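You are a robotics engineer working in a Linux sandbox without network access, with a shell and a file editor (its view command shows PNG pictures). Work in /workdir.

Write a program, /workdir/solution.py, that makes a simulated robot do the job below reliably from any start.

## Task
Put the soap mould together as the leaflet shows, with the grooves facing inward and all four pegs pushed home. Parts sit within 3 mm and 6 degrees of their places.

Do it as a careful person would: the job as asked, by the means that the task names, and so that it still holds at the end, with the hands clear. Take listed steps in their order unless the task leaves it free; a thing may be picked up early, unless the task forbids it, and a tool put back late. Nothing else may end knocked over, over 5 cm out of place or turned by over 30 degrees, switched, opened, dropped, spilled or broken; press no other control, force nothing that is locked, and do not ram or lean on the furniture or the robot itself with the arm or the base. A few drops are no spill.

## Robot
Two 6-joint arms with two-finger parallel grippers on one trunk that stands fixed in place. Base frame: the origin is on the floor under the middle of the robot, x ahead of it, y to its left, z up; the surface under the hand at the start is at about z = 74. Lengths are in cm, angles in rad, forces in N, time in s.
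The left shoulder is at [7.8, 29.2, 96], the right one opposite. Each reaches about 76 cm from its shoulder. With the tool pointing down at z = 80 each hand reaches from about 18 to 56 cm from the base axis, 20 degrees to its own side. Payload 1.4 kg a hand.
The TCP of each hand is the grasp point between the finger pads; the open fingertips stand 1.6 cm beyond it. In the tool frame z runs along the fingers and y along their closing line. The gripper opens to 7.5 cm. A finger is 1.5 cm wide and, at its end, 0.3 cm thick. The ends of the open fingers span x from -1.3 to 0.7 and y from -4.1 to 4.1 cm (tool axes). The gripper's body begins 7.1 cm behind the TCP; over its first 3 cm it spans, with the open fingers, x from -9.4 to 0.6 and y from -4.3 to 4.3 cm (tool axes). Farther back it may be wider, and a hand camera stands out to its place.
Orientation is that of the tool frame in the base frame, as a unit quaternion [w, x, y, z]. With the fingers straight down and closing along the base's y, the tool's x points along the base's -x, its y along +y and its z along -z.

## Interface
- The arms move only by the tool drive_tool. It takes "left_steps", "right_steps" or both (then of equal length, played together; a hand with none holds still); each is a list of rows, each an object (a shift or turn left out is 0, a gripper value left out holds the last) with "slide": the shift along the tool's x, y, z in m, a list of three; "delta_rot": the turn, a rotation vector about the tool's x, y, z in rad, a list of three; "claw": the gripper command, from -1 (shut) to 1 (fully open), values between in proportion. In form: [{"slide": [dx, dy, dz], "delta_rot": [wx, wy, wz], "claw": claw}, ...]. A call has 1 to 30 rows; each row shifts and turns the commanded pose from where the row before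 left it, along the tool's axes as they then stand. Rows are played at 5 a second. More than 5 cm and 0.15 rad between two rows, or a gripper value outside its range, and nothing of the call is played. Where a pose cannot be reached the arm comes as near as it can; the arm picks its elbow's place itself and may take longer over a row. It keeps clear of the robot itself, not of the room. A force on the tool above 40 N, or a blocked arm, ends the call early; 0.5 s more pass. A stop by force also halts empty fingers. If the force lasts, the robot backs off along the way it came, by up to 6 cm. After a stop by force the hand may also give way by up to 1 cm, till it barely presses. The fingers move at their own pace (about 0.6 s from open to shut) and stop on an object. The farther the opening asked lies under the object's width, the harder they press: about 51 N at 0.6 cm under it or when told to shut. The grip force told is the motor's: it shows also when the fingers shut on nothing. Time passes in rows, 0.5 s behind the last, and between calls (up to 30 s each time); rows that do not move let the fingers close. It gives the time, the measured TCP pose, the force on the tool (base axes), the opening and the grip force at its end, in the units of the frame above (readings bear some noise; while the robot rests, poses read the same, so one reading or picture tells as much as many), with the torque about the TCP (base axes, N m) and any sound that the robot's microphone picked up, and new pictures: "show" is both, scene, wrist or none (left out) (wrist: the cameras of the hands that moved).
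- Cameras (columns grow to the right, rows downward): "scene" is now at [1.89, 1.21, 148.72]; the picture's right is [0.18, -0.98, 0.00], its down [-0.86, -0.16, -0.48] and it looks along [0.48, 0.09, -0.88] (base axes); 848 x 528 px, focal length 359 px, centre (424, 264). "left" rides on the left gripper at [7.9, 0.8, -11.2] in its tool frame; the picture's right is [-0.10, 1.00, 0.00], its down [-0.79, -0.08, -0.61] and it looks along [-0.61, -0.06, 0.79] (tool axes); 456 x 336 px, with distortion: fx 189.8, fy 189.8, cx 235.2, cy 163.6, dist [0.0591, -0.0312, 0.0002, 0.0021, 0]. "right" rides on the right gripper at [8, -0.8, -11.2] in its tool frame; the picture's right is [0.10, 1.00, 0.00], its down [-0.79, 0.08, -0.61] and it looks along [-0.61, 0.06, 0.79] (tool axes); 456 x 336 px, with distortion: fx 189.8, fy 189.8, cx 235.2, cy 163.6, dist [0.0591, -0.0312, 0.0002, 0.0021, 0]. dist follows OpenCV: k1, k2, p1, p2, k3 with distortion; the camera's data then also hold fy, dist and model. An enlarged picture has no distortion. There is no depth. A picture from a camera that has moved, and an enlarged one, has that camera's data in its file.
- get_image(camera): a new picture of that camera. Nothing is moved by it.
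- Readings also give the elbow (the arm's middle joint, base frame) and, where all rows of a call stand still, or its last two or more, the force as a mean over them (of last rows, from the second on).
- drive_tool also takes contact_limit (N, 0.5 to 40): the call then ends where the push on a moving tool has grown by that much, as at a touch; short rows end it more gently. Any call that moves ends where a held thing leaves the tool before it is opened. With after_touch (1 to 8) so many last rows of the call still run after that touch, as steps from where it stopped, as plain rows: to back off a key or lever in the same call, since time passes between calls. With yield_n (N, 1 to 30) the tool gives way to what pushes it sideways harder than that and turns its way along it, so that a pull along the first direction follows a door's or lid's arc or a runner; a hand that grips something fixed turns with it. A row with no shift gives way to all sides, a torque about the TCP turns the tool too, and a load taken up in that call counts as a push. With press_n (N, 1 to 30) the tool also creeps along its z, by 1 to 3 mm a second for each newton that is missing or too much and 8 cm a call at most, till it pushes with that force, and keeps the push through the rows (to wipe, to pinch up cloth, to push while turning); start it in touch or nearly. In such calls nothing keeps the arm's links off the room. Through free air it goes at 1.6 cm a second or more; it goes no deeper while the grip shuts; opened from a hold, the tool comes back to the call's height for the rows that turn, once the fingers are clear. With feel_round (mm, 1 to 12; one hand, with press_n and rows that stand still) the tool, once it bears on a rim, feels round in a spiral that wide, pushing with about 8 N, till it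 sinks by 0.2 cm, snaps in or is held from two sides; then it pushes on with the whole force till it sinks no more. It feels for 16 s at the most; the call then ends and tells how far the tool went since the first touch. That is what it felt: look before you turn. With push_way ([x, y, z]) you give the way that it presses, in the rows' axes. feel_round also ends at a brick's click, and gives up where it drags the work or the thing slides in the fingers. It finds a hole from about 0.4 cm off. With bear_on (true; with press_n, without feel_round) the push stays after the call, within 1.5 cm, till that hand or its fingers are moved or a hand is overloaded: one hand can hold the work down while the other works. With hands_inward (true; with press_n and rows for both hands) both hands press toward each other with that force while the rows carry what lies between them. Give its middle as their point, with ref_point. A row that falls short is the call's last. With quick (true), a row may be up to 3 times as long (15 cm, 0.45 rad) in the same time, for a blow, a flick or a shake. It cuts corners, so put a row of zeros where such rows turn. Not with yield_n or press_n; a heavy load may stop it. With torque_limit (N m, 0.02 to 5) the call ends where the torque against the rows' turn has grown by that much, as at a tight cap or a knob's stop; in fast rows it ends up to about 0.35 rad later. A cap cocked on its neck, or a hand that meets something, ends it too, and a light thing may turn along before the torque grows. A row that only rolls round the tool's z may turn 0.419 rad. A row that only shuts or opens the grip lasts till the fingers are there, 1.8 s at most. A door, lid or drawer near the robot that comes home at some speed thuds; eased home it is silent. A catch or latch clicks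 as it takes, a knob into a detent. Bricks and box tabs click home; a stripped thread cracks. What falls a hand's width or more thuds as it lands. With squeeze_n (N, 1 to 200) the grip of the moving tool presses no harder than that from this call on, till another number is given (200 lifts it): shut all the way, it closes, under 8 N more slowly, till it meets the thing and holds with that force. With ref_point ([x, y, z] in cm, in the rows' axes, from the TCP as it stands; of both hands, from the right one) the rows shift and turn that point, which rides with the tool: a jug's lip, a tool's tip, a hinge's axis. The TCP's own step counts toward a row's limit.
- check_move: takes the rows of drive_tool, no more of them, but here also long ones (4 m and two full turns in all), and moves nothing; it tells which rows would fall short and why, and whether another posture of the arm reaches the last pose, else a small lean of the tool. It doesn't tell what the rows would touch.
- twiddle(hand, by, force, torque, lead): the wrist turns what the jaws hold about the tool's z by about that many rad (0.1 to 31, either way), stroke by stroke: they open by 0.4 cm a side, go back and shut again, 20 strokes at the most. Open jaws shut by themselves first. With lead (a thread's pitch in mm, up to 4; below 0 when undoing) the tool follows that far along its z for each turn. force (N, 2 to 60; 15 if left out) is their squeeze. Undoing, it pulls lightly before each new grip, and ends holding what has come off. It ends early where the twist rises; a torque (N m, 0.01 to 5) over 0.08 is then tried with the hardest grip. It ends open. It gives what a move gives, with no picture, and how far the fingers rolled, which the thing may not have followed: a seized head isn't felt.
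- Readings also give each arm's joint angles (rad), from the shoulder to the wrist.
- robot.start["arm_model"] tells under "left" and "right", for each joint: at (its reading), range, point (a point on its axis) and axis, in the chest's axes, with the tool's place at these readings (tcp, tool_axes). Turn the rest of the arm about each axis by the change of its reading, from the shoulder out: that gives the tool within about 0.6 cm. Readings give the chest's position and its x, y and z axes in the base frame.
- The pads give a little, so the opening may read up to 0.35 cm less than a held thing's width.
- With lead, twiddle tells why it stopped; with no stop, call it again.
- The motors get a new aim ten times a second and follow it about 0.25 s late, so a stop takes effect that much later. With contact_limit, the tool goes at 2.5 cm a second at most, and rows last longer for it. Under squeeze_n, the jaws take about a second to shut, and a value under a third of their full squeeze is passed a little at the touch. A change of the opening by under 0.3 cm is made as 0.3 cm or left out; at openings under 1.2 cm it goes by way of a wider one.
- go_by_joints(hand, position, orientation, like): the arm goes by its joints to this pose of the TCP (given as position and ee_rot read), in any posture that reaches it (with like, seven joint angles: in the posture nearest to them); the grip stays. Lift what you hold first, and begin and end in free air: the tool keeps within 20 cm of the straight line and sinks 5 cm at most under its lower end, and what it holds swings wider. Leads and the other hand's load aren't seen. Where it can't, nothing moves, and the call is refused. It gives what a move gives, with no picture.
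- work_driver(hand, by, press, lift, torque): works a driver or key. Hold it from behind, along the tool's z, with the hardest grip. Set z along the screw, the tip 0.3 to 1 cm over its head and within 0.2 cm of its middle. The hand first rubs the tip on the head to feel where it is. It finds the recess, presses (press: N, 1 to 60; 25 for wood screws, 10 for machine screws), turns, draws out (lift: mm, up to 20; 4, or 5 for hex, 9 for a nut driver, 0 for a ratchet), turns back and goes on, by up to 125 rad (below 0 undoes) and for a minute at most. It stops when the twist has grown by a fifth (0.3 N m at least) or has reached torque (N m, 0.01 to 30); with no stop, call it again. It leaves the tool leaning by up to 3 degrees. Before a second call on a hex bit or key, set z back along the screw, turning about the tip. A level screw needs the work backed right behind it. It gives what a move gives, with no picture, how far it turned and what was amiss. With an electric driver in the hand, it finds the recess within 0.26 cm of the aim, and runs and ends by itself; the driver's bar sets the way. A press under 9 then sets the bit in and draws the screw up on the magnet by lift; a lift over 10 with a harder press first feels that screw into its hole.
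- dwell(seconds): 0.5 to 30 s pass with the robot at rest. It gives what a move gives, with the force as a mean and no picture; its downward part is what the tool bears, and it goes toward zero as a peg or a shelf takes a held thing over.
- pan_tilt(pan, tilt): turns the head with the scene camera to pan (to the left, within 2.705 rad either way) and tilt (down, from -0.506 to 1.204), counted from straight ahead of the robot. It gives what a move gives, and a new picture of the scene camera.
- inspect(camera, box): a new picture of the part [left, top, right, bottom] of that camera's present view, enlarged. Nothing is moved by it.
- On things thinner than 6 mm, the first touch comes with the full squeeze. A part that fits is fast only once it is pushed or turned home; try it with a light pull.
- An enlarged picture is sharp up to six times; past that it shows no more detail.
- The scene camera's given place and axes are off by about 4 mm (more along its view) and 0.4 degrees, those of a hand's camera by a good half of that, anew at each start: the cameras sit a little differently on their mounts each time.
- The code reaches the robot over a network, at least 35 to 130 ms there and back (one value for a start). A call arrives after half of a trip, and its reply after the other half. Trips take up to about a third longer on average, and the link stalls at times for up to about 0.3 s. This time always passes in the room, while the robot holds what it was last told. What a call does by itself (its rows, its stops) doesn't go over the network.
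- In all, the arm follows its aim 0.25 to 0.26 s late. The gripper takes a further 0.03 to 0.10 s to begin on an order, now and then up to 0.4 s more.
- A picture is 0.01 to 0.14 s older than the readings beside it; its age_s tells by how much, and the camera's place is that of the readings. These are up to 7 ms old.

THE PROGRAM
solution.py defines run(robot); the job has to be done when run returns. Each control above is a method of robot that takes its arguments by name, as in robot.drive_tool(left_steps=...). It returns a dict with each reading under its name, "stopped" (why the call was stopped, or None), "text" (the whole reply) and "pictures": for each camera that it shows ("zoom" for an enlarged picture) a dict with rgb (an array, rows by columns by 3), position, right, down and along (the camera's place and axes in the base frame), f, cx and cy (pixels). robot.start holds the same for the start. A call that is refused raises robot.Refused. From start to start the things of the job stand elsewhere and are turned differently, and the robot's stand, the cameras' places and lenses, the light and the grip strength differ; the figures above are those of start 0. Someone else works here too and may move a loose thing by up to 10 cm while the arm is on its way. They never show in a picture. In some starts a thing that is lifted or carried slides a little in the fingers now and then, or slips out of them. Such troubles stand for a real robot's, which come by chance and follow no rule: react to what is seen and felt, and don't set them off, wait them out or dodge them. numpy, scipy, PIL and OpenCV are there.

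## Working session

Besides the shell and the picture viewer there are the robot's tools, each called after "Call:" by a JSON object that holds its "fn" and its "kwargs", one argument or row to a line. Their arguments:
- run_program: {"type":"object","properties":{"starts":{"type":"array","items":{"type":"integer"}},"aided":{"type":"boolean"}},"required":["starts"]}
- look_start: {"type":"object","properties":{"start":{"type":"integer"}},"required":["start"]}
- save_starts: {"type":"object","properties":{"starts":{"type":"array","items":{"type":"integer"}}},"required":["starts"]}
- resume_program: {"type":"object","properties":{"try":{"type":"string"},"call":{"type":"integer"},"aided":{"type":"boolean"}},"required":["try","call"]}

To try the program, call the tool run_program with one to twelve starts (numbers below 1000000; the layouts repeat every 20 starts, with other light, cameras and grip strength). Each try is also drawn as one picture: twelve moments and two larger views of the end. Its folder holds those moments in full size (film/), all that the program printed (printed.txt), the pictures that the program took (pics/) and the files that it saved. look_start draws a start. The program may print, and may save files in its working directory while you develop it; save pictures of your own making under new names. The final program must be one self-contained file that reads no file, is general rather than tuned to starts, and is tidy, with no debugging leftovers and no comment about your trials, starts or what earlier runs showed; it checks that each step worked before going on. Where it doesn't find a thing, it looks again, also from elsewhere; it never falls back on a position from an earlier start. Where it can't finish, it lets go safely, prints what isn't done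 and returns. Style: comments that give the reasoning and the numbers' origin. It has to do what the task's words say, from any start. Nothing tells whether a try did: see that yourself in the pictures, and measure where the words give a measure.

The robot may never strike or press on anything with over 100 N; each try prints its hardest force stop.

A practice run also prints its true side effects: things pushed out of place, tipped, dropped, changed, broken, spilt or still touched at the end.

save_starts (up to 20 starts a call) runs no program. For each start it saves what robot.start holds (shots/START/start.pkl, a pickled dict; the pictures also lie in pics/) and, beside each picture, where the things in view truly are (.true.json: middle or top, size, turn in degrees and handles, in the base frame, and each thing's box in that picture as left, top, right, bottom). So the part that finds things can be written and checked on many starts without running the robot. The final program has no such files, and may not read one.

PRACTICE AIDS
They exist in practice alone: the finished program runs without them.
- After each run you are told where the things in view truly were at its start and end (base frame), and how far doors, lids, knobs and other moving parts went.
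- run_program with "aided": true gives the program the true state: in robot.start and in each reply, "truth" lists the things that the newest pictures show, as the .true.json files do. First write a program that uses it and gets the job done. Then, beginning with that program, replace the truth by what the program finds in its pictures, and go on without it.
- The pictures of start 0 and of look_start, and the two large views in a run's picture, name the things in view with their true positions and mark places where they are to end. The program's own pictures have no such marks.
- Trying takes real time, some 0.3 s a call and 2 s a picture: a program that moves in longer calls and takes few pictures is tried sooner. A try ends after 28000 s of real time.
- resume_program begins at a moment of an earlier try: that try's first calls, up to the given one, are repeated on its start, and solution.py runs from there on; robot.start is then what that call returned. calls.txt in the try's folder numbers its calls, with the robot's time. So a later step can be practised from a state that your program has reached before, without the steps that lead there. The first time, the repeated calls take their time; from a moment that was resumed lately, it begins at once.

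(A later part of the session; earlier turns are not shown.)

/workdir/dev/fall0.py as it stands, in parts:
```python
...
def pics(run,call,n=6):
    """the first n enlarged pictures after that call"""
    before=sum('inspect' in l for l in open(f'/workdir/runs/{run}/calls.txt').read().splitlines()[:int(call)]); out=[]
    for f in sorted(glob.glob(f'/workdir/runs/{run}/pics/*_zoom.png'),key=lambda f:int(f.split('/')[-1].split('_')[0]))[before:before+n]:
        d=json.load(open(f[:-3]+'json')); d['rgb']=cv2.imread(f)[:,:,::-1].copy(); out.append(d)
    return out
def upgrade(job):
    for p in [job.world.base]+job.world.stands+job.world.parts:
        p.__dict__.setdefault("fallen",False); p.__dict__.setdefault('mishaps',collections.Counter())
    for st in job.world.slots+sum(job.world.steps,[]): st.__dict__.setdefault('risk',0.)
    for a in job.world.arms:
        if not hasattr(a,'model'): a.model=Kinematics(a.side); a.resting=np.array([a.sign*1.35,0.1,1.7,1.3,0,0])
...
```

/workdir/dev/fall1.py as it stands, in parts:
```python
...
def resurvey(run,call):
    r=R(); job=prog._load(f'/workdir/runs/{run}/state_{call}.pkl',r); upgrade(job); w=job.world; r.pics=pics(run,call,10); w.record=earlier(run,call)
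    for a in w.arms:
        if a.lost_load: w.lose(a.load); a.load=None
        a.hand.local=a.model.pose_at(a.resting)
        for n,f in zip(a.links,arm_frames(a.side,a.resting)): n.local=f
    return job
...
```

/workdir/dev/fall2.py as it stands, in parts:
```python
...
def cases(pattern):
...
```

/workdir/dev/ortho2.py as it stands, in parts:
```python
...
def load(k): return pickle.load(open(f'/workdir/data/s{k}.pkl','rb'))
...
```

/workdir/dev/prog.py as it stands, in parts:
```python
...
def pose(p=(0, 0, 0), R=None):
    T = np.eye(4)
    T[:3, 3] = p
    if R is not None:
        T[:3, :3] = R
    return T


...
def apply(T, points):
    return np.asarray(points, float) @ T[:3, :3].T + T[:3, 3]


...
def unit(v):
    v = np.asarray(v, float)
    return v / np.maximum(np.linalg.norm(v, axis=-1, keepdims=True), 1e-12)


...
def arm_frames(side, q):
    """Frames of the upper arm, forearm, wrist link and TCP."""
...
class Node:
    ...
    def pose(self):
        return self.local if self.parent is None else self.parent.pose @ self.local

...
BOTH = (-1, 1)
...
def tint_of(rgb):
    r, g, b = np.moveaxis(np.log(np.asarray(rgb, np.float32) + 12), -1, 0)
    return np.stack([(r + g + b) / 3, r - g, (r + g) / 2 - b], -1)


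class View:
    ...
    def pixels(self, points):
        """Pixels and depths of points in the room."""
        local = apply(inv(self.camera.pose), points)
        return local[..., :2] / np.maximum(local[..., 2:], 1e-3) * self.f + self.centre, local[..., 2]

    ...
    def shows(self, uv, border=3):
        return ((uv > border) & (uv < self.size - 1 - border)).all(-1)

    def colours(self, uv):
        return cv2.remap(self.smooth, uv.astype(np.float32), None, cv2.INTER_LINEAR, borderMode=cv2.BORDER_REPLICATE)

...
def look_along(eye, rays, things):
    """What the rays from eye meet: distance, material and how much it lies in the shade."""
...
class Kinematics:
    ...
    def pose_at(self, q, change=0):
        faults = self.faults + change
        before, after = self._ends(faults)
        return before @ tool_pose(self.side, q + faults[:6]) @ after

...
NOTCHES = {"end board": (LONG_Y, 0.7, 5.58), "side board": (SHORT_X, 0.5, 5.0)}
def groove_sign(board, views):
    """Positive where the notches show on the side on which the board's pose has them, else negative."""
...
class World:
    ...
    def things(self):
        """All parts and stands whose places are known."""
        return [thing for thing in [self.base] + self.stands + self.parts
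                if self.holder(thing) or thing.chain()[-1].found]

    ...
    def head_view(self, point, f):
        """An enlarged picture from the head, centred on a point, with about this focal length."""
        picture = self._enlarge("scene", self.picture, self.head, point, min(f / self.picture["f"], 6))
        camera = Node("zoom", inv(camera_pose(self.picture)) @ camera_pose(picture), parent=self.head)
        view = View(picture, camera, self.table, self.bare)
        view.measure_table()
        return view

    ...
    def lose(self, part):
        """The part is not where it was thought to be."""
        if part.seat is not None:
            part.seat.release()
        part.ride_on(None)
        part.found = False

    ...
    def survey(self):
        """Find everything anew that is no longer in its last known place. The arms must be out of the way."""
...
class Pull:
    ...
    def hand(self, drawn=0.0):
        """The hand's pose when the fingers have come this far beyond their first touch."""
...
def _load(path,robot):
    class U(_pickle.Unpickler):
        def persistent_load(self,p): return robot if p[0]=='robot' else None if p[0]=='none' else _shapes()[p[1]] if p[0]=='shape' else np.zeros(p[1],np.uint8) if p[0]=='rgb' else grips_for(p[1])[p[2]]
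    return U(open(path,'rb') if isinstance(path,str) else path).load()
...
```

```bash
cd /workdir; cat dev/fall1.py; cat dev/hooks.py; cat src/d_fit.py
```

```text
# offline: the map, the chart and the patches right after a drop
from fall0 import *
def earlier(run,call):
    """the record of the last complete survey before that call"""
    C=['inspect' in l for l in open(f'/workdir/runs/{run}/calls.txt').read().splitlines()]; S=sorted(int(f.split('_')[-1][:-4]) for f in glob.glob(f'/workdir/runs/{run}/state_*.pkl'))
    for i in range(int(call)-1,0,-1):
        if C[i-1:i+6]==[False]+[True]*6 and np.allclose(pics(run,i,1)[0]['along'],pics(run,0,1)[0]['along'],atol=.003):
            r=R(); w=prog._load(f'/workdir/runs/{run}/state_{min(s for s in S if s>i)}.pkl',r).world
            if all(t.found and not t.fallen for t in w.loose()):
                r.pics=pics(run,i); return TableMap([w.head_view(p,1100) for p in w.TILES]).record(w.bodies())
def resurvey(run,call):
    r=R(); job=prog._load(f'/workdir/runs/{run}/state_{call}.pkl',r); upgrade(job); w=job.world; r.pics=pics(run,call,10); w.record=earlier(run,call)
    for a in w.arms:
        if a.lost_load: w.lose(a.load); a.load=None
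        a.hand.local=a.model.pose_at(a.resting)
        for n,f in zip(a.links,arm_frames(a.side,a.resting)): n.local=f
    return job
def mapim(W,h=0):
    t=W.map.tints(h)+W.table; g=t[...,0]-t[...,1]/2+t[...,2]/3; r=g+t[...,1]; b=(r+g)/2-t[...,2]
    im=np.ascontiguousarray(np.clip(np.exp(np.dstack([r,g,b]))-12,0,255).astype(np.uint8))
    for m,c in ((W.from_edge>0,(255,0,0)),(W.from_other==0,(0,0,255))):
        m=cv2.resize(m.astype(np.uint8),None,fx=4,fy=4,interpolation=0); cv2.drawContours(im,cv2.findContours(m,cv2.RETR_LIST,1)[0],-1,c,1)
    return im[::-1,::-1].copy()
if __name__=='__main__':
    prog._LOG=sys.stdout
    job=resurvey(*sys.argv[1:3]); w=job.world; keep=w.from_edge,w.from_other; w.survey(); w.from_edge,w.from_other=keep
    cv2.imwrite('/workdir/tmp/a.png',cv2.resize(mapim(w),None,fx=2,fy=2)[...,::-1])
# dev only: logging, picture saving and state saving, wrapped round the program's classes
import time as _time, pickle as _pickle, traceback as _tb, os as _os
_T0=_time.time(); _LOG=open('log.txt','w'); _N=[0]; _CALLS=[0]; _STOP=[None]; _PICS=[]
def _f(x):
    if isinstance(x,Fit): return _save(x)
    if isinstance(x,np.ndarray):
        if x.shape==(6,): return '['+' '.join(f'{v:5.2f}' for v in x[:3])+' |'+' '.join(f'{v:4.1f}' for v in x[3:]/DEG)+']'
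        return '['+' '.join(f'{v:.2f}' for v in x.ravel())+']'
    if isinstance(x,(float,np.floating)): return f'{x:.2f}'
    return str(x)
class _Stop(BaseException): pass
class _P(_pickle.Pickler):
    def persistent_id(self,o):
        if isinstance(o,_Robot): return ('robot',)
        if isinstance(o,TableMap) or isinstance(o,tuple) and len(o)==4 and isinstance(o[0],np.ndarray) and o[0].ndim==3: return ('none',)
        if isinstance(o,Shape): return ('shape',next(k for k,v in _shapes().items() if v is o))
        if isinstance(o,np.ndarray) and o.ndim==3 and o.dtype==np.uint8: return ('rgb',o.shape)
def _shapes(): return {**SHAPES,**FINGERS,'palm':PALM,'w':WRIST,'f':FOREARM_LINK,'u':UPPER_LINK}
def _load(path,robot):
    class U(_pickle.Unpickler):
        def persistent_load(self,p): return robot if p[0]=='robot' else None if p[0]=='none' else _shapes()[p[1]] if p[0]=='shape' else np.zeros(p[1],np.uint8) if p[0]=='rgb' else grips_for(p[1])[p[2]]
    return U(open(path,'rb') if isinstance(path,str) else path).load()
_STRAY=[None]
def log(*a):
    if isinstance(a[0],str) and a[0]=='stray': _STRAY[0]=a[1:]; return
    if len(a)==1 and isinstance(a[0],Job):
        _P(open(f'state_{_CALLS[0]}.pkl','wb')).dump(a[0]); a=('STATE',_CALLS[0],'open',[s.name for s in a[0].open_seats()][:1],len(a[0].open_seats()))
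        print(f'{_time.time()-_T0:4.0f}',*map(_f,a),file=_LOG,flush=True)
        if _os.path.exists('/workdir/STOP') or _STOP[0] and a[3] and a[3][0].startswith(_STOP[0]): raise _Stop
        return
    print(f'{_time.time()-_T0:4.0f}',*map(_f,a),file=_LOG,flush=True)
def _save(fit):
    _N[0]+=1
    ims=[draw(m,1) for m in fit.marks]; H=max(i.shape[0] for i in ims); left=np.zeros((max(H,338*len(ims[:-1])),460,3),np.uint8)
    for j,i in enumerate(ims[:-1]): left[338*j:338*j+i.shape[0],:i.shape[1]]=i[:,:460]
    right=np.zeros((left.shape[0],852,3),np.uint8); right[:ims[-1].shape[0],:ims[-1].shape[1]]=ims[-1]
    cv2.imwrite(f'look{_N[0]:03d}.jpg',np.hstack([left,right])[:,:,::-1],[1,85])
    return f'look {_N[0]}'
_look=Handling.look
def _look2(self,arm,middle,doubts,*a,**k):
    before={n:n.local for n in [arm.hand]+list(doubts)}; un=arm.unseen
    f=open(f'pre{_N[0]+1:03d}.pkl','wb'); _P(f).dump((self,arm,middle,doubts,a,k)); _PICS.clear()
    try: fit=_look(self,arm,middle,doubts,*a,**k)
    finally: _pickle.dump([{**p,'rgb':cv2.imencode('.jpg',p['rgb'],[1,95,cv2.IMWRITE_JPEG_SAMPLING_FACTOR,cv2.IMWRITE_JPEG_SAMPLING_FACTOR_444])[1]} for p in _PICS],f); f.close()
    first=next(iter(doubts),None); low=min([(fit.support(p)[0],p.name) for p in fit.parts if fit.support(p)[1]>40],default=(1,''))
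    log('  ',fit,f'{arm.side[0]} un {un:.0f} sup',' '.join(f'{m.support().mean() if len(m.uv) else 0:.2f}' for m in fit.marks),f'low {low[0]:.2f}','hand',own_step(before[arm.hand],arm.hand.local),
        *([first.name,own_step(before[first],first.local),f'{fit.support(first if first in fit.parts else arm.load)[0]:.2f}' if first in fit.parts or arm.load else ''] if first else []))
    return fit
Handling.look=_look2
_play=Arm.play
def _play2(self,poses,opening=None,**k):
    r0=self.reading; s=_play(self,poses,opening,**k)
    log(f'   move {self.side[0]} {len(poses)}',*([f'open {opening:.1f}'] if opening is not None else []),f'gap {self.gap:.2f}','by',step_between(r0,poses[-1])[:3],'lag',step_between(poses[-1],self.reading),'F',self.force.round(0).astype(int).tolist(),s or '')
    return s
Arm.play=_play2
# practice drops at a random moment of a carry. start // 1000: 1 all kinds, 2 no boards, 3 boards only (and stop at the pegs)
_START=int((_os.getcwd().split('start')+['0'])[1]); _MODE=_START//1000%10; _RNG=np.random.default_rng(_START); _ARMED=[None]; _TRUTH=collections.deque(maxlen=6)
_CFG={'drops':_MODE,'stop':'peg' if _MODE==3 else None}; _DROPPED=collections.Counter()
_take=Handling.take
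def _take2(self,hop):
    _take(self,hop); board='board' in hop.part.kind
    p={1:0.22,2:0.3*(not board),3:0.5*board}.get(_CFG.get('drops'),0)
    _ARMED[0]=_RNG.uniform(0.12,1) if _RNG.random()<p and not _DROPPED[hop.part.name] else None
Handling.take=_take2
def _play3(self,poses,opening=None,**k):
    if _ARMED[0] and self.load is not None and len(poses)>5:
        n=max(int(_ARMED[0]*len(poses)),1); _ARMED[0]=None; _DROPPED[self.load.name]+=1
        _play2(self,poses[:n],opening,**k); log('DROP',self.load.name,n,len(poses),self.load.pose[:3,3],yaw_of(self.load.pose)/DEG)
        _play(self,[self.aim]*2,self.grip.width+1.5); _play(self,[self.aim]*2,0); return 'dropped'
    return _play2(self,poses,opening,**k)
Arm.play=_play3
_search=World.search
def _search2(self,thing,table_map):
    _search(self,thing,table_map)
    if self.levelled and thing in self.parts and self.from_edge.size>1:
          seen={str(t['centre']):t for ts in _TRUTH for t in ts if thing.kind in t['name']}
          known=[apply(o.pose,o.shape.bounds.mean(0)) for o in self.things() if o.kind==thing.kind and o is not thing]
          if seen: log('   truth',*[(t['centre'],t['yaw'],t['tilt']) for t in seen.values() if all(np.linalg.norm(k-t['centre'])>1.3 for k in known)],'mine',apply(thing.pose,thing.shape.bounds.mean(0)))
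World.search=_search2
class _Robot:
    def __init__(s,r): s._r=r; s.start=r.start; s.Refused=r.Refused
    def __getattr__(s,n):
        def call(**k):
            _CALLS[0]+=1; r=getattr(s._r,n)(**k)
            if n=='inspect': _PICS.append(dict(r['pictures']['zoom']))
            if n=='inspect' and k['camera']=='scene' and r.get('truth'):
                _TRUTH.append(r['truth']['things'] if isinstance(r['truth'],dict) and 'things' in r['truth'] else r['truth'])
            for key in r:
                if any(w in key for w in ('sound','heard','microphone')): log('   SOUND',key,r[key])
            return r
        return call
def dev_run(robot,resume,stop=None):
    R=_Robot(robot); _STOP[0]=stop or _CFG.get('stop')
    try:
        if resume:
            job=_load('/workdir/'+resume,R); _CALLS[0]=int(resume.split('_')[-1][:-4])
            _CFG.pop('drops',None)
        else: job=Job(R)
        job.run()
    except _Stop: print('stopped on purpose')
    except Exception: log(_tb.format_exc()); raise
    log('END',_CALLS[0])
# ---------------------------------------------------------------------------
# Measuring poses: the edges of the models are laid over pictures and the
# frames in doubt are moved until they match.
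# ---------------------------------------------------------------------------

# Each material's colour on a level face relative to the table top, as (brightness, red over green,
# yellow over blue) in log units, and the spread of these. Measured in pictures from all three cameras.
TINTS = np.array([
    [0.00, 0.00, 0.00],     # unknown
    [-0.25, 0.02, 0.02],    # table, which is shaded next to the parts
    [-0.34, 0.49, 0.45],    # base
    [0.05, 0.32, 0.37],     # end boards
    [-0.32, 0.40, 0.47],    # side boards
    [-0.52, 0.38, 0.32],    # pegs and battens
    [0.32, 0.15, 0.05],     # dividers
    [-0.30, 0.27, 0.31],    # racks
    [-0.60, 0.15, 0.00],    # grippers
    [-0.90, 0.33, 0.35],    # holes
])
TINT_SPREAD = np.array([
    [9.0, 9.0, 9.0], [0.5, 0.07, 0.09], [0.3, 0.09, 0.13], [0.3, 0.09, 0.13], [0.35, 0.09, 0.14],
    [0.3, 0.10, 0.13], [0.35, 0.07, 0.09], [0.4, 0.09, 0.13], [0.45, 0.07, 0.1], [0.7, 0.3, 0.3]])
WALL_SHADE, RECESS_SHADE = -0.48, -0.38   # the light comes from above
TABLE_Z = 74.0


def tint_of(rgb):
    r, g, b = np.moveaxis(np.log(np.asarray(rgb, np.float32) + 12), -1, 0)
    return np.stack([(r + g + b) / 3, r - g, (r + g) / 2 - b], -1)


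class View:
    """A picture without distortion and the frame of the camera that took it. `table` is the tint of the table top,
    and `bare` tells at which points of its plane that is to be expected."""

    def __init__(self, picture, camera, table, bare):
        self.camera, self.table, self.bare, self.rgb = camera, table, bare, picture["rgb"]
        self.f = picture["f"]
        self.centre = np.array([picture["cx"], picture["cy"]]) - 0.5
        self.size = np.array(self.rgb.shape[1::-1])
        self.smooth = cv2.GaussianBlur(self.rgb.astype(np.float32), (0, 0), 0.6)

    def pixels(self, points):
        """Pixels and depths of points in the room."""
        local = apply(inv(self.camera.pose), points)
        return local[..., :2] / np.maximum(local[..., 2:], 1e-3) * self.f + self.centre, local[..., 2]

    def rays(self, uv):
        return unit(np.c_[(uv - self.centre) / self.f, np.ones(len(uv))]) @ self.camera.pose[:3, :3].T

    def shows(self, uv, border=3):
        return ((uv > border) & (uv < self.size - 1 - border)).all(-1)

    def colours(self, uv):
        return cv2.remap(self.smooth, uv.astype(np.float32), None, cv2.INTER_LINEAR, borderMode=cv2.BORDER_REPLICATE)

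    def measure_table(self):
        """Bring the table's brightness up to date, if enough of it shows. Its hue is taken only once for each
        camera, or it could creep from look to look toward that of the walls."""
        first = self.table is None
        if first:
            # Whatever a camera's colour cast, the table top is the greenest large face in the work area.
            uv = self.pixels(np.dstack([*np.meshgrid(np.arange(28, 72), np.arange(-40, 60)), np.full((100, 44), TABLE_Z)]))[0]
            tints = tint_of(self.colours(uv))[self.shows(uv)]
            self.table = np.median(tints[tints[:, 1] <= np.percentile(tints[:, 1], 25)], axis=0)
        tints = tint_of(cv2.blur(self.rgb, (3, 3))[::4, ::4]).reshape(-1, 3)
        like = tints[(abs(tints - self.table) < [0.8, 0.1 if first else 0.05, 0.13]).all(1)]
        if len(like) > 0.04 * len(tints):
            seen = np.median(like[like[:, 0] >= np.percentile(like[:, 0], 30)], axis=0)
            self.table = np.where([True, first, first], seen, self.table)


def look_along(eye, rays, things):
    """What the rays from eye meet: distance, material and how much it lies in the shade."""
    with np.errstate(divide="ignore"):
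        reach = np.where(rays[:, 2] < 0, (TABLE_Z - eye[2]) / rays[:, 2], np.inf)
    material = np.where(reach < 150, TABLE, UNKNOWN)
    normal, shade = np.tile(UP, (len(rays), 1)), np.zeros(len(rays))
    for thing in things:
        T = thing.pose
        own_eye, own_rays = apply(inv(T), eye), rays @ T[:3, :3]
        t, n = thing.shape.cast(own_eye, own_rays)
        hit = np.flatnonzero(t < reach)
        reach[hit], normal[hit], material[hit] = t[hit], n[hit] @ T[:3, :3].T, thing.shape.material
        shade[hit] = RECESS_SHADE * thing.shape.in_recess(own_eye + own_rays[hit] * t[hit, None])
    return reach, material, normal, shade + WALL_SHADE * (1 - np.clip(normal[:, 2], 0, 1))


class Marks:
    """Points on the visible model edges in one view, with the picture's edges found across each."""

    PEAKS = 4

    def __init__(self, view, parts, things, spacing):
        self.view, self.parts = view, parts
        eye = view.camera.pose[:3, 3]
        rows = [self._sample(part, k, eye, spacing) for k, part in enumerate(parts)]
        points, along, rim, owner = (np.concatenate(column) for column in zip(*rows))
        uv, depth = view.pixels(points)
        across = along[:, ::-1] * [1, -1]
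        rays = view.rays(np.vstack([uv, uv - 1.8 * across, uv + 1.8 * across]))
        found = reach, material, _, _ = look_along(eye, rays, things)
        material[(material == TABLE) & ~view.bare(eye + rays * np.minimum(reach, 200)[:, None])] = UNKNOWN
        reach, material, normal, shade = (a.reshape(3, len(uv), *a.shape[1:]) for a in found)
        distance = np.linalg.norm(points - eye, axis=1)
        material[2, rim] = HOLE
        differs = (material[1] != material[2]) | ((normal[1] * normal[2]).sum(1) < 0.9) | (shade[1] != shade[2])
        differs |= ~np.isclose(reach[1], reach[2], atol=1.5)
        own = np.array([part.shape.material for part in parts])[owner]
        # The robot's model is rough, so edges that run beside it are left out.
        keep = (reach[0] > distance - 0.2) & differs & ((material != ROBOT).all(0) | (own == ROBOT))
        keep &= (reach[1:] > distance - 1.0).all(0)
        self.points, self.uv, self.depth, self.owner = points[keep], uv[keep], depth[keep], owner[keep]
        self.across, self.material, self.shade = across[keep], material[1:, keep], shade[1:, keep]

    def _sample(self, part, k, eye, spacing):
        T = part.pose
        segments, sparse, rim = part.shape.outline(apply(inv(T), eye))
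        segments = apply(T, segments)
        uv, depth = self.view.pixels(segments)
        length = np.linalg.norm(uv[:, 1] - uv[:, 0], axis=1)
        good = (depth.min(1) > 2) & self.view.shows(uv, -20).any(1) & (length > 1.5)
        count = np.where(good, np.maximum(np.round(length / spacing / (1 + sparse)), 1), 0).astype(int)
        index = np.repeat(np.arange(len(count)), count)
        share = (np.arange(len(index)) - (np.cumsum(count) - count)[index] + 0.5) / count[index]
        points = segments[index, 0] + share[:, None] * (segments[index, 1] - segments[index, 0])
        inside = self.view.shows(self.view.pixels(points)[0])
        index = index[inside]
        along = unit(uv[index, 1] - uv[index, 0])
        return points[inside], along, rim[index], np.full(len(index), k)

    def slopes(self, free, load):
        """Pixels across each edge per step of each free frame, in that frame's own axes, and lastly per centimetre
        that the load swells toward the pads."""
        view = self.view
        R = view.camera.pose[:3, :3]
        lean = ((self.uv - view.centre) * self.across).sum(1) / view.f
        pull = np.c_[self.across, -lean] @ R.T * (view.f / self.depth)[:, None]
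        J = np.zeros((len(pull), 6 * len(free) + 1))
        if load in self.parts:
            outward = np.sign(apply(inv(load.pose), self.points)[:, 1]) * (self.owner == self.parts.index(load))
            J[:, -1] = pull @ load.pose[:3, 1] * outward
        for k, node in enumerate(free):
            moves = np.array([node in part.chain() for part in self.parts], float)[self.owner]
            moves -= node in view.camera.chain()
            if moves.any():
                T = node.pose
                own = pull @ T[:3, :3] * moves[:, None]
                J[:, 6 * k:6 * k + 6] = np.c_[own, np.cross(apply(inv(T), self.points), own)]
        return J

    def search(self, radii):
        """Find the best edges within so many pixels across each mark: offsets and how well they suit."""
        if not len(radii):
            self.offset = self.suits = np.zeros((0, self.PEAKS))
            return
        radius = int(radii.max())
        steps = np.arange(-radius - 3, radius + 4)
        line = self.uv[:, None] + steps[:, None] * self.across[:, None]
        along = self.across[:, None, ::-1] * [1, -1]
        colour = sum(self.view.colours(line + k * along) for k in (-1.2, 0, 1.2)) / 3
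        change = np.linalg.norm(colour[:, 2:] - colour[:, :-2], axis=2)[:, 1:-1]
        before, here, after = change[:, :-2], change[:, 1:-1], change[:, 2:]
        tint = tint_of(colour) - self.view.table
        sides = tint[:, 1:-5], tint[:, 5:-1]
        contrast = here / (colour[:, 3:-3].mean(2) + 30)
        suits = contrast**2 / (contrast**2 + 0.09**2) * ((here > before) & (here >= after))
        for seen, material, shade in zip(sides, self.material, self.shade):
            expected = TINTS[material] + shade[:, None] * [1, 0, 0]
            off = (((seen - expected[:, None]) / TINT_SPREAD[material][:, None]) ** 2).sum(2)
            suits *= 0.08 + 0.92 * np.exp(-0.25 * off)
        # Within one material only the shading tells the sides apart, and it tells which is darker.
        darker = np.sign(self.shade[0] - self.shade[1]) * (self.material[0] == self.material[1])
        darker = np.where(self.material[1] == HOLE, 1, darker)
        suits *= np.where(darker[:, None] * (sides[0][..., 0] - sides[1][..., 0]) < 0, 0.15, 1)
        suits *= self.view.shows(line[:, 3:-3], 2) & (abs(steps[3:-3]) <= radii[:, None])
        best = np.argsort(-suits, axis=1)[:, :self.PEAKS]
        a, b, c, self.suits = (np.take_along_axis(v, best, 1) for v in (before, here, after, suits))
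        self.offset = best - radius + np.clip(0.5 * (c - a) / np.maximum(2 * b - a - c, 1e-3), -0.5, 0.5)

    def support(self):
        """For each mark, how good an edge lies right under it (0 to 1)."""
        return (self.suits * np.exp(-0.5 * (self.offset / 1.0) ** 2)).max(1, initial=0)


class Fit:
    """Moves the frames in `doubt` until the parts' edges match the views.

    doubt maps each frame to its spread along and about its own axes. Afterwards the fit tells how
    well each part is borne out by the pictures.
    """

    EDGE_PX = 0.7       # scatter of a found edge about its model
    SHARED = 6.0        # neighbouring marks share their errors, so they count for less than they number
    STRAY = 0.12        # weight of "no edge here" beside the edges found
    SWELL = 0.01        # rounded edges blur a load's thickness by this much, which must not be taken for distance

    def __init__(self, views, parts, things, doubt, starts=1, rounds=3, spacing=6, load=None):
        self.views, self.parts, self.things, self.free, self.load = views, parts, things, list(doubt), load
        self.prior = [node.local for node in self.free]
        self.spread = np.concatenate([np.broadcast_to(doubt[node], 6) for node in self.free] + [[self.SWELL]])
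        self.spacing, self.random = spacing, np.random.default_rng(0)
        for k in range(rounds):
            self._round(0.4**k if k < rounds - 1 else 0.0, starts if k < 2 and k < rounds - 1 else 1)
        self._mark(0.0)
        self.result = [node.local for node in self.free]

    def undo(self):
        for node, local in zip(self.free, self.prior):
            node.local = local

    def redo(self):
        for node, local in zip(self.free, self.result):
            node.local = local

    def _blur(self, J, width):
        """How far each mark may be off, in pixels, when the doubts are narrowed to this share."""
        return width * np.sqrt(J**2 @ self.spread**2)

    def _mark(self, width):
        self.marks = [Marks(view, self.parts, self.things, self.spacing) for view in self.views]
        slopes = [marks.slopes(self.free, self.load) for marks in self.marks]
        for marks, J in zip(self.marks, slopes):
            marks.search(np.minimum(2.4 * self._blur(J, width) + 4, 48))
        return np.vstack(slopes)

    def _round(self, width, starts):
        J = self._mark(width)
        offset = np.vstack([marks.offset for marks in self.marks]).astype(np.float32)
        suits = np.vstack([marks.suits for marks in self.marks]).astype(np.float32)
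        drift = np.concatenate([own_step(T, node.local) for T, node in zip(self.prior, self.free)] + [[0]])
        stiffness = self.spread**-2.0
        first = np.minimum(self._blur(J, width) * (0.7 if starts == 1 else 0.35), 10)

        def settle(steps):
            for narrowing in (1, 0.75, 0.55, 0.4, 0.27, 0.17, 0.1, 0, 0):
                # Each mark is drawn softly to the edges near it; "near" narrows as the fit settles.
                scatter = (self.EDGE_PX**2 + (first * narrowing) ** 2).astype(np.float32)
                miss = offset - (steps @ J.T).astype(np.float32)[..., None]
                weight = suits * np.exp(miss**2 * (-0.5 / scatter[:, None]))
                total = weight.sum(2)
                scale = 1 / ((total + self.STRAY) * scatter * self.SHARED)
                normal = (J.T * (total * scale)[:, None]) @ J + np.diag(stiffness)
                pull = ((weight * miss).sum(2) * scale) @ J - (steps + drift) * stiffness
                steps = steps + np.linalg.solve(normal, pull[..., None])[..., 0]
            merit = np.log(total + self.STRAY).sum(1) / self.SHARED - 0.5 * (steps + drift) ** 2 @ stiffness
            return steps[merit.argmax()]

        # Random starts seldom suit many frames at once, so those in much doubt are then tried one by one.
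        alone = [mask for mask in np.arange(len(drift)) // 6 == np.arange(1, len(self.free))[:, None]
                 if starts > 1 and self._blur(J * mask, width).max(initial=0) > 4]
        best = np.zeros(len(drift))
        for mask, count in [(1, starts)] + [(mask, min(starts, 14)) for mask in alone]:
            tries = self.random.normal(size=(count, len(drift))) * self.spread * width * mask
            tries[0] = 0
            best = settle(best + tries)
        for node, step in zip(self.free, best[:-1].reshape(-1, 6)):
            node.local = node.local @ stepped(step)

    def support(self, *parts, view=None):
        """Mean support and number of the visible marks of these parts, or of all; in one view, or in all."""
        owners = [k for k, part in enumerate(self.parts) if part in parts or not parts]
        found = np.concatenate([marks.support()[np.isin(marks.owner, owners)]
                                for k, marks in enumerate(self.marks) if view in (k, None)])
        return (found.mean() if len(found) else 0.0), len(found)
```

```bash
cd /workdir/dev; cat > q.py <<'E'
# cache the search results of all recorded board drops
from fall2 import *
import pickle
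out=[]
for run,call,name,tr in cases(sys.argv[1]):
    if 'board' not in name: continue
    prog._LOG=io.StringIO()
    try:
        job=resurvey(run,call); w=job.world; p=next(p for p in w.parts if p.name==name)
        for o in w.parts:
            if o.fallen: o.found=False
        last=p.pose
        w.survey()
    except Exception as e: print(run,call,'ERR',e); continue
    print(run[-4:],call,name,p.found,p.fallen,p.pose[2,:3].round(2),apply(p.pose,p.shape.bounds.mean(0)).round(1),tr,flush=True)
    out.append((run,call,name,p.found,p.fallen,p.pose,last,tr))
pickle.dump(out,open(f'/workdir/tmp/boards_{sys.argv[2]}.pkl','wb'))
E
(OMP_NUM_THREADS=1 python q.py '031_start300[0-5]' a > ../tmp/qa.txt 2>&1; OMP_NUM_THREADS=1 python q.py '030*' c > ../tmp/qc.txt 2>&1) & OMP_NUM_THREADS=1 python q.py '031_start30[01][6-9]' b > ../tmp/qb.txt 2>&1;  OMP_NUM_THREADS=1 python q.py '031_start301[01]' d > ../tmp/qd.txt 2>&1; wait; cat ../tmp/q[a-d].txt | cut -c1-150
```

```text
3000 73 end board 1 True False [ 0. -0.  1.] [46.5 -6.7 77.6] [([46.6, -6.9, 77.6], -90.0, 0)]
3000 172 end board 2 True False [-0. -0.  1.] [ 46.2 -11.2  77.6] [([46.3, -11.4, 77.6], -86.0, 0)]
3001 178 side board 2 True False [-0. -0.  1.] [40.4 27.  76.5] [([40.7, 26.3, 76.5], 1.0, 0)]
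3001 281 side board 1 True False [-0. -0.  1.] [42.8 28.6 76.5] [([43.0, 27.8, 76.5], -13.0, 0)]
3001 308 side board 1 True False [-0. -0.  1.] [42.6 28.9 76.5] [([42.8, 28.1, 76.5], -15.0, 0)]
3002 49 end board 1 True False [ 0. -0.  1.] [ 52.7 -22.8  77.6] [([52.8, -22.8, 77.6], 3.0, 0)]
3002 151 end board 2 True True [0. 1. 0.] [ 38.6 -44.6  74.9] [([38.9, -44.7, 74.9], -82.0, 90)]
3002 278 side board 1 True False [-0. -0.  1.] [27.8 26.8 76.5] [([27.8, 26.6, 76.5], -85.0, 0)]
3002 346 side board 2 True False [-0. -0.  1.] [45.8 25.7 76.5] [([45.7, 25.5, 76.5], 2.0, 0)]
3003 74 end board 1 True True [ 0. -0.  1.] [39.4 14.7 79.4] [([39.7, 15.0, 79.4], -21.0, 0)]
3003 186 side board 2 True True [-0.   -1.    0.03] [31.4 17.5 76.5] [([31.8, 17.8, 76.5], 34.0, 90)]
3003 309 side board 1 True True [ 0.34 -0.81  0.47] [44.9 17.9 81. ] [([12.0, 28.0, 3.4], 119.0, 110)]
3004 104 end board 2 True True [-0.  1. -0.] [42.3 -4.8 74.9] [([42.1, -5.3, 74.9], -49.0, 90)]
3004 128 end board 2 True True [-0.  1. -0.] [41.3 -4.8 74.9] [([41.0, -5.4, 74.9], -27.0, 90)]
3004 262 side board 1 True False [ 0. -0.  1.] [39.3 41.2 76.5] [([39.3, 40.6, 76.5], 2.0, 0)]
3005 32 end board 2 True True [ 0. -0.  1.] [33.5 10.5 79.4] [([33.7, 10.5, 79.4], -4.0, 0)]
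3006 82 end board 2 True False [-0.  0.  1.] [ 52.3 -17.1  77.6] [([52.3, -17.7, 77.6], -97.0, 0)]
3006 138 end board 2 True True [ 0.   -0.01  1.  ] [38.5  6.4 79.4] [([38.7, 5.9, 79.4], -5.0, 0)]
3006 209 end board 1 True False [-0. -0.  1.] [ 55.9 -13.8  77.6] [([56.0, -14.4, 77.6], -95.0, 0)]
3006 287 side board 1 True True [0.05 0.99 0.09] [ 56.  -17.8  75.7] [([56.0, -18.4, 75.7], -31.0, 85)]
3007 32 end board 1 True True [-0. -0.  1.] [31.2  4.4 79.4] [([32.2, 4.6, 79.4], -9.0, 0)]
3007 151 side board 2 True True [ 0.13  0.99 -0.09] [54.7 20.  78.7] [([55.6, 20.2, 78.7], -120.0, 95)]
3008 159 end board 2 True False [-0.  0.  1.] [ 42.6 -10.4  77.6] [([42.5, -10.2, 77.6], -91.0, 0)]
3008 271 side board 1 True False [-0. -0.  1.] [46.1 31.6 76.5] [([45.8, 31.7, 76.5], 4.0, 0)]
3008 297 side board 1 True True [-0.02  0.98 -0.22] [58.2 13.  75.5] [([58.0, 13.2, 75.5], -95.0, 103)]
3009 109 end board 1 True True [ 0. -0.  1.] [39.8 12.  79.4] [([39.4, 11.8, 79.4], -24.0, 0)]
3009 179 end board 2 True True [-0.  1.  0.] [43.3 -5.6 74.9] [([43.0, -5.9, 74.9], -21.0, 90)]
3009 281 side board 2 True False [-0. -0.  1.] [44.  36.7 76.5] [([43.6, 36.4, 76.5], 7.0, 0)]
3009 359 side board 1 True True [-0.  1. -0.] [46.2 43.6 74.8] [([45.9, 43.3, 74.7], -9.0, 90)]
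3010 67 end board 2 True True [-0.  1.  0.] [ 39.2 -16.1  74.9] [([39.7, -15.7, 74.9], -89.0, 90)]
3010 181 end board 1 True False [-0. -0.  1.] [ 54.1 -12.1  77.6] [([54.5, -11.5, 77.6], -89.0, 0)]
3011 182 end board 2 True True [-0.    0.96  0.3 ] [60.1 16.8 76. ] [([60.2, 17.0, 75.9], -174.0, 72)]
3011 309 side board 2 True True [ 0.   -0.01  1.  ] [57.  24.3 77.8] [([56.9, 24.5, 77.8], -92.0, 0)]
3011 378 side board 1 True True [ 0.32 -0.75 -0.58] [48.8 22.4 81. ] [([12.7, 42.8, 0.7], -122.0, 90)]
```

```bash
cd /workdir/dev; cat > gr.py <<'E'
from fall2 import *
import pickle
def boards():
    for f in sorted(glob.glob('/workdir/tmp/boards_*.pkl')):
        for run,call,name,found,fallen,T,last,tr in pickle.load(open(f,'rb')):
            prog._LOG=io.StringIO()
            r=R(); job=prog._load(f'/workdir/runs/{run}/state_{call}.pkl',r); upgrade(job); w=job.world; r.pics=pics(run,call,10)
            for a in w.arms:
                if a.lost_load: w.lose(a.load); a.load=None
                a.hand.local=a.model.pose_at(a.resting)
                for n,f in zip(a.links,arm_frames(a.side,a.resting)): n.local=f
            views=[w.head_view(p,1100) for p in w.TILES]
            p=next(p for p in w.parts if p.name==name); p.pose=T; p.found=True; p.fallen=fallen
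            yield run,call,w,p,views,tr
if __name__=='__main__':
    ims=[]
    for run,call,w,p,views,tr in boards():
        if abs(p.pose[2,1])<.7: continue
        c=apply(p.pose,p.shape.bounds.mean(0))
        v=min(views,key=lambda v:np.linalg.norm(v.pixels(c)[0]-v.centre)); uv=v.pixels(c)[0]
        im=cv2.getRectSubPix(v.rgb,(380,300),tuple(map(float,uv))).copy()
        cv2.putText(im,f'{run[-4:]} {call}',(3,14),0,.5,(255,255,255),1); ims.append(im)
    while len(ims)%4: ims.append(ims[0]*0)
    cv2.imwrite('/workdir/tmp/a.png',np.vstack([np.hstack(ims[i:i+4]) for i in range(0,len(ims),4)])[...,::-1])
E
python gr.py
```

```text
(no output)
```

View /workdir/tmp/a.png

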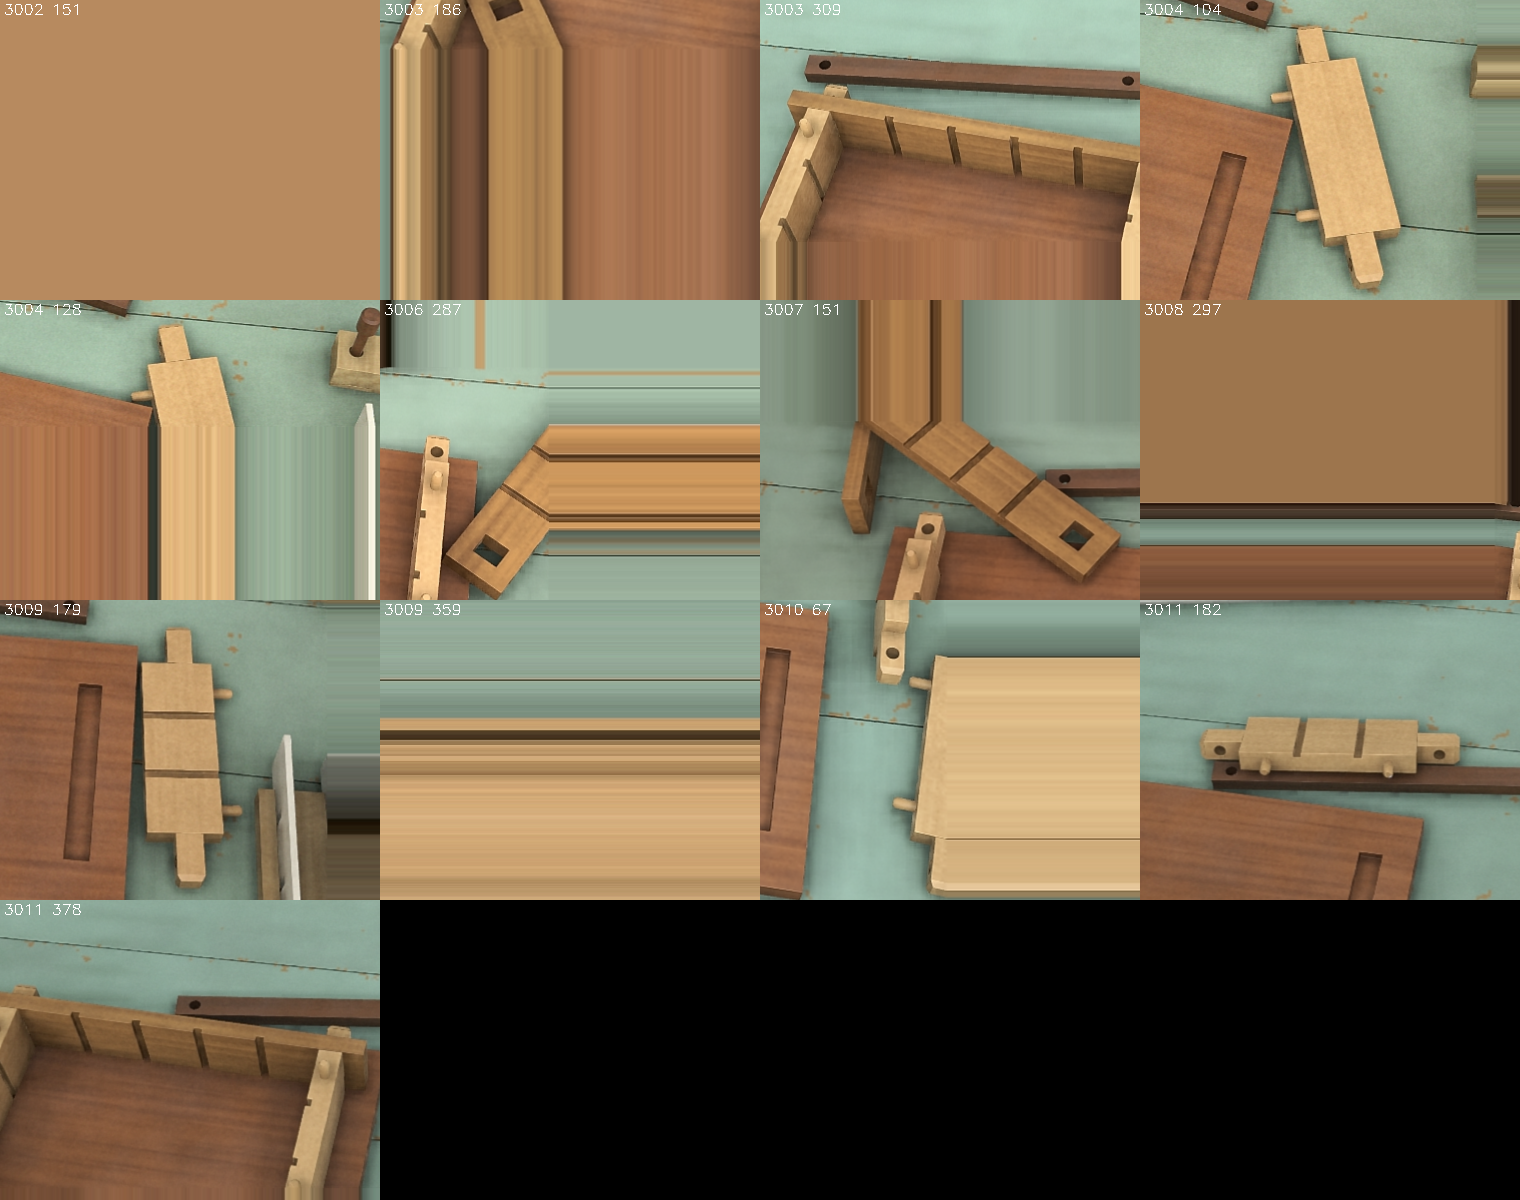

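```bash
cd /workdir/dev; cat > q.py <<'E'
from gr import *
def contrast(board,views,things,y,zs,normal):
    places=NOTCHES[board.kind][0]; out=[]
    for view in views:
        eye=view.camera.pose[:3,3]
        pts=apply(board.pose,[[[x+a,y,z] for a in (-0.8,0,0.8)] for x in places for z in zs])
        uv=view.pixels(pts)[0]; rays=(pts-eye).reshape(-1,3); d=np.linalg.norm(rays,axis=1)
        seen=(look_along(eye,unit(rays),things)[0]>d-0.5)&(unit(rays)@board.pose[:3,:3]@normal<-0.3)
        ok=(view.shows(uv)&seen.reshape(-1,3)).all(1)
        b,n,a=np.moveaxis(tint_of(view.colours(uv))*[1,3,2],1,0)
        out+=list(np.minimum(*np.linalg.norm([n-b,n-a],axis=2))[ok])
    return f'{np.median(out):.2f}/{len(out):2d}' if out else '   -   '
for run,call,w,p,views,tr in boards():
    _,y,z=NOTCHES[p.kind]; th=[t for t in w.things()]
    print(run[-4:],call.rjust(3),p.name.ljust(12),p.pose[2,1].round(1),'top',*[contrast(p,views,th,s*y,[z],[0,0,1]) for s in BOTH],'face',*[contrast(p,views,th,s*(y+.2),[1,2.5,4],[0,s,0]) for s in BOTH], f'old {groove_sign(p,views):.2f}')
E
python q.py
```

```text
3000  73 end board 1  -0.0 top 0.02/ 8 0.63/ 8 face    -       -    old 0.91
3000 172 end board 2  -0.0 top 0.02/ 8 0.64/ 8 face    -       -    old 0.92
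3001 178 side board 2 -0.0 top 0.03/ 8 0.63/ 8 face    -    0.42/ 1 old 0.86
3001 281 side board 1 -0.0 top 0.04/10 0.53/10 face    -    0.43/27 old 0.81
3001 308 side board 1 -0.0 top 0.04/10 0.48/10 face    -    0.44/27 old 0.81
3002  49 end board 1  -0.0 top 0.02/ 4 0.42/ 4 face    -    0.54/13 old 0.87
3002 151 end board 2  1.0 top    -       -    face    -    0.43/ 6 old 0.90
3002 278 side board 1 -0.0 top 0.03/ 6 0.41/ 6 face    -    0.71/18 old 0.75
3002 346 side board 2 -0.0 top 0.03/10 0.61/10 face    -       -    old 0.82
3003  74 end board 1  -0.0 top 0.01/ 4 0.60/ 3 face    -    0.49/ 8 old 0.83
3003 186 side board 2 -1.0 top    -       -    face 0.02/12    -    old -0.24
3003 309 side board 1 -0.8 top    -       -    face 0.03/27    -    old -0.10
3004 104 end board 2  1.0 top    -       -    face    -    0.02/21 old -0.47
3004 128 end board 2  1.0 top    -       -    face    -    0.02/17 old -0.48
3004 262 side board 1 -0.0 top 0.03/12 0.82/13 face    -    0.35/34 old 0.90
3005  32 end board 2  -0.0 top 0.03/ 2 0.51/ 2 face    -    0.43/ 6 old 0.82
3006  82 end board 2  0.0 top 0.01/ 5 0.87/ 5 face    -       -    old 0.94
3006 138 end board 2  -0.0 top 0.04/ 3 0.68/ 2 face    -    0.47/ 6 old 0.86
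3006 209 end board 1  -0.0 top 0.02/ 6 0.63/ 6 face    -       -    old 0.92
3006 287 side board 1 1.0 top    -       -    face    -    0.39/30 old 0.79
3007  32 end board 1  -0.0 top 0.01/ 2 0.53/ 2 face    -    0.49/ 6 old 0.87
3007 151 side board 2 1.0 top    -       -    face    -    0.46/24 old 0.89
3008 159 end board 2  0.0 top 0.02/ 7 0.68/ 7 face    -       -    old 0.93
3008 271 side board 1 -0.0 top 0.03/15 0.60/15 face    -    0.65/11 old 0.88
3008 297 side board 1 1.0 top    -       -    face    -    0.46/21 old 0.70
3009 109 end board 1  -0.0 top 0.02/ 4 0.61/ 3 face    -    0.43/ 8 old 0.83
3009 179 end board 2  1.0 top    -       -    face    -    0.42/21 old 0.86
3009 281 side board 2 -0.0 top 0.03/14 0.67/14 face    -    0.56/39 old 0.88
3009 359 side board 1 1.0 top    -       -    face    -    0.44/42 old 0.90
3010  67 end board 2  1.0 top    -       -    face    -    0.01/ 9 old -0.46
3010 181 end board 1  -0.0 top 0.01/ 7 0.62/ 7 face    -       -    old 0.93
3011 182 end board 2  1.0 top 0.03/ 4 0.36/ 4 face    -    0.50/ 6 old 0.80
3011 309 side board 2 -0.0 top 0.03/ 7 0.54/ 8 face    -    0.52/29 old 0.82
3011 378 side board 1 -0.7 top    -       -    face 0.04/31    -    old -0.02
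```

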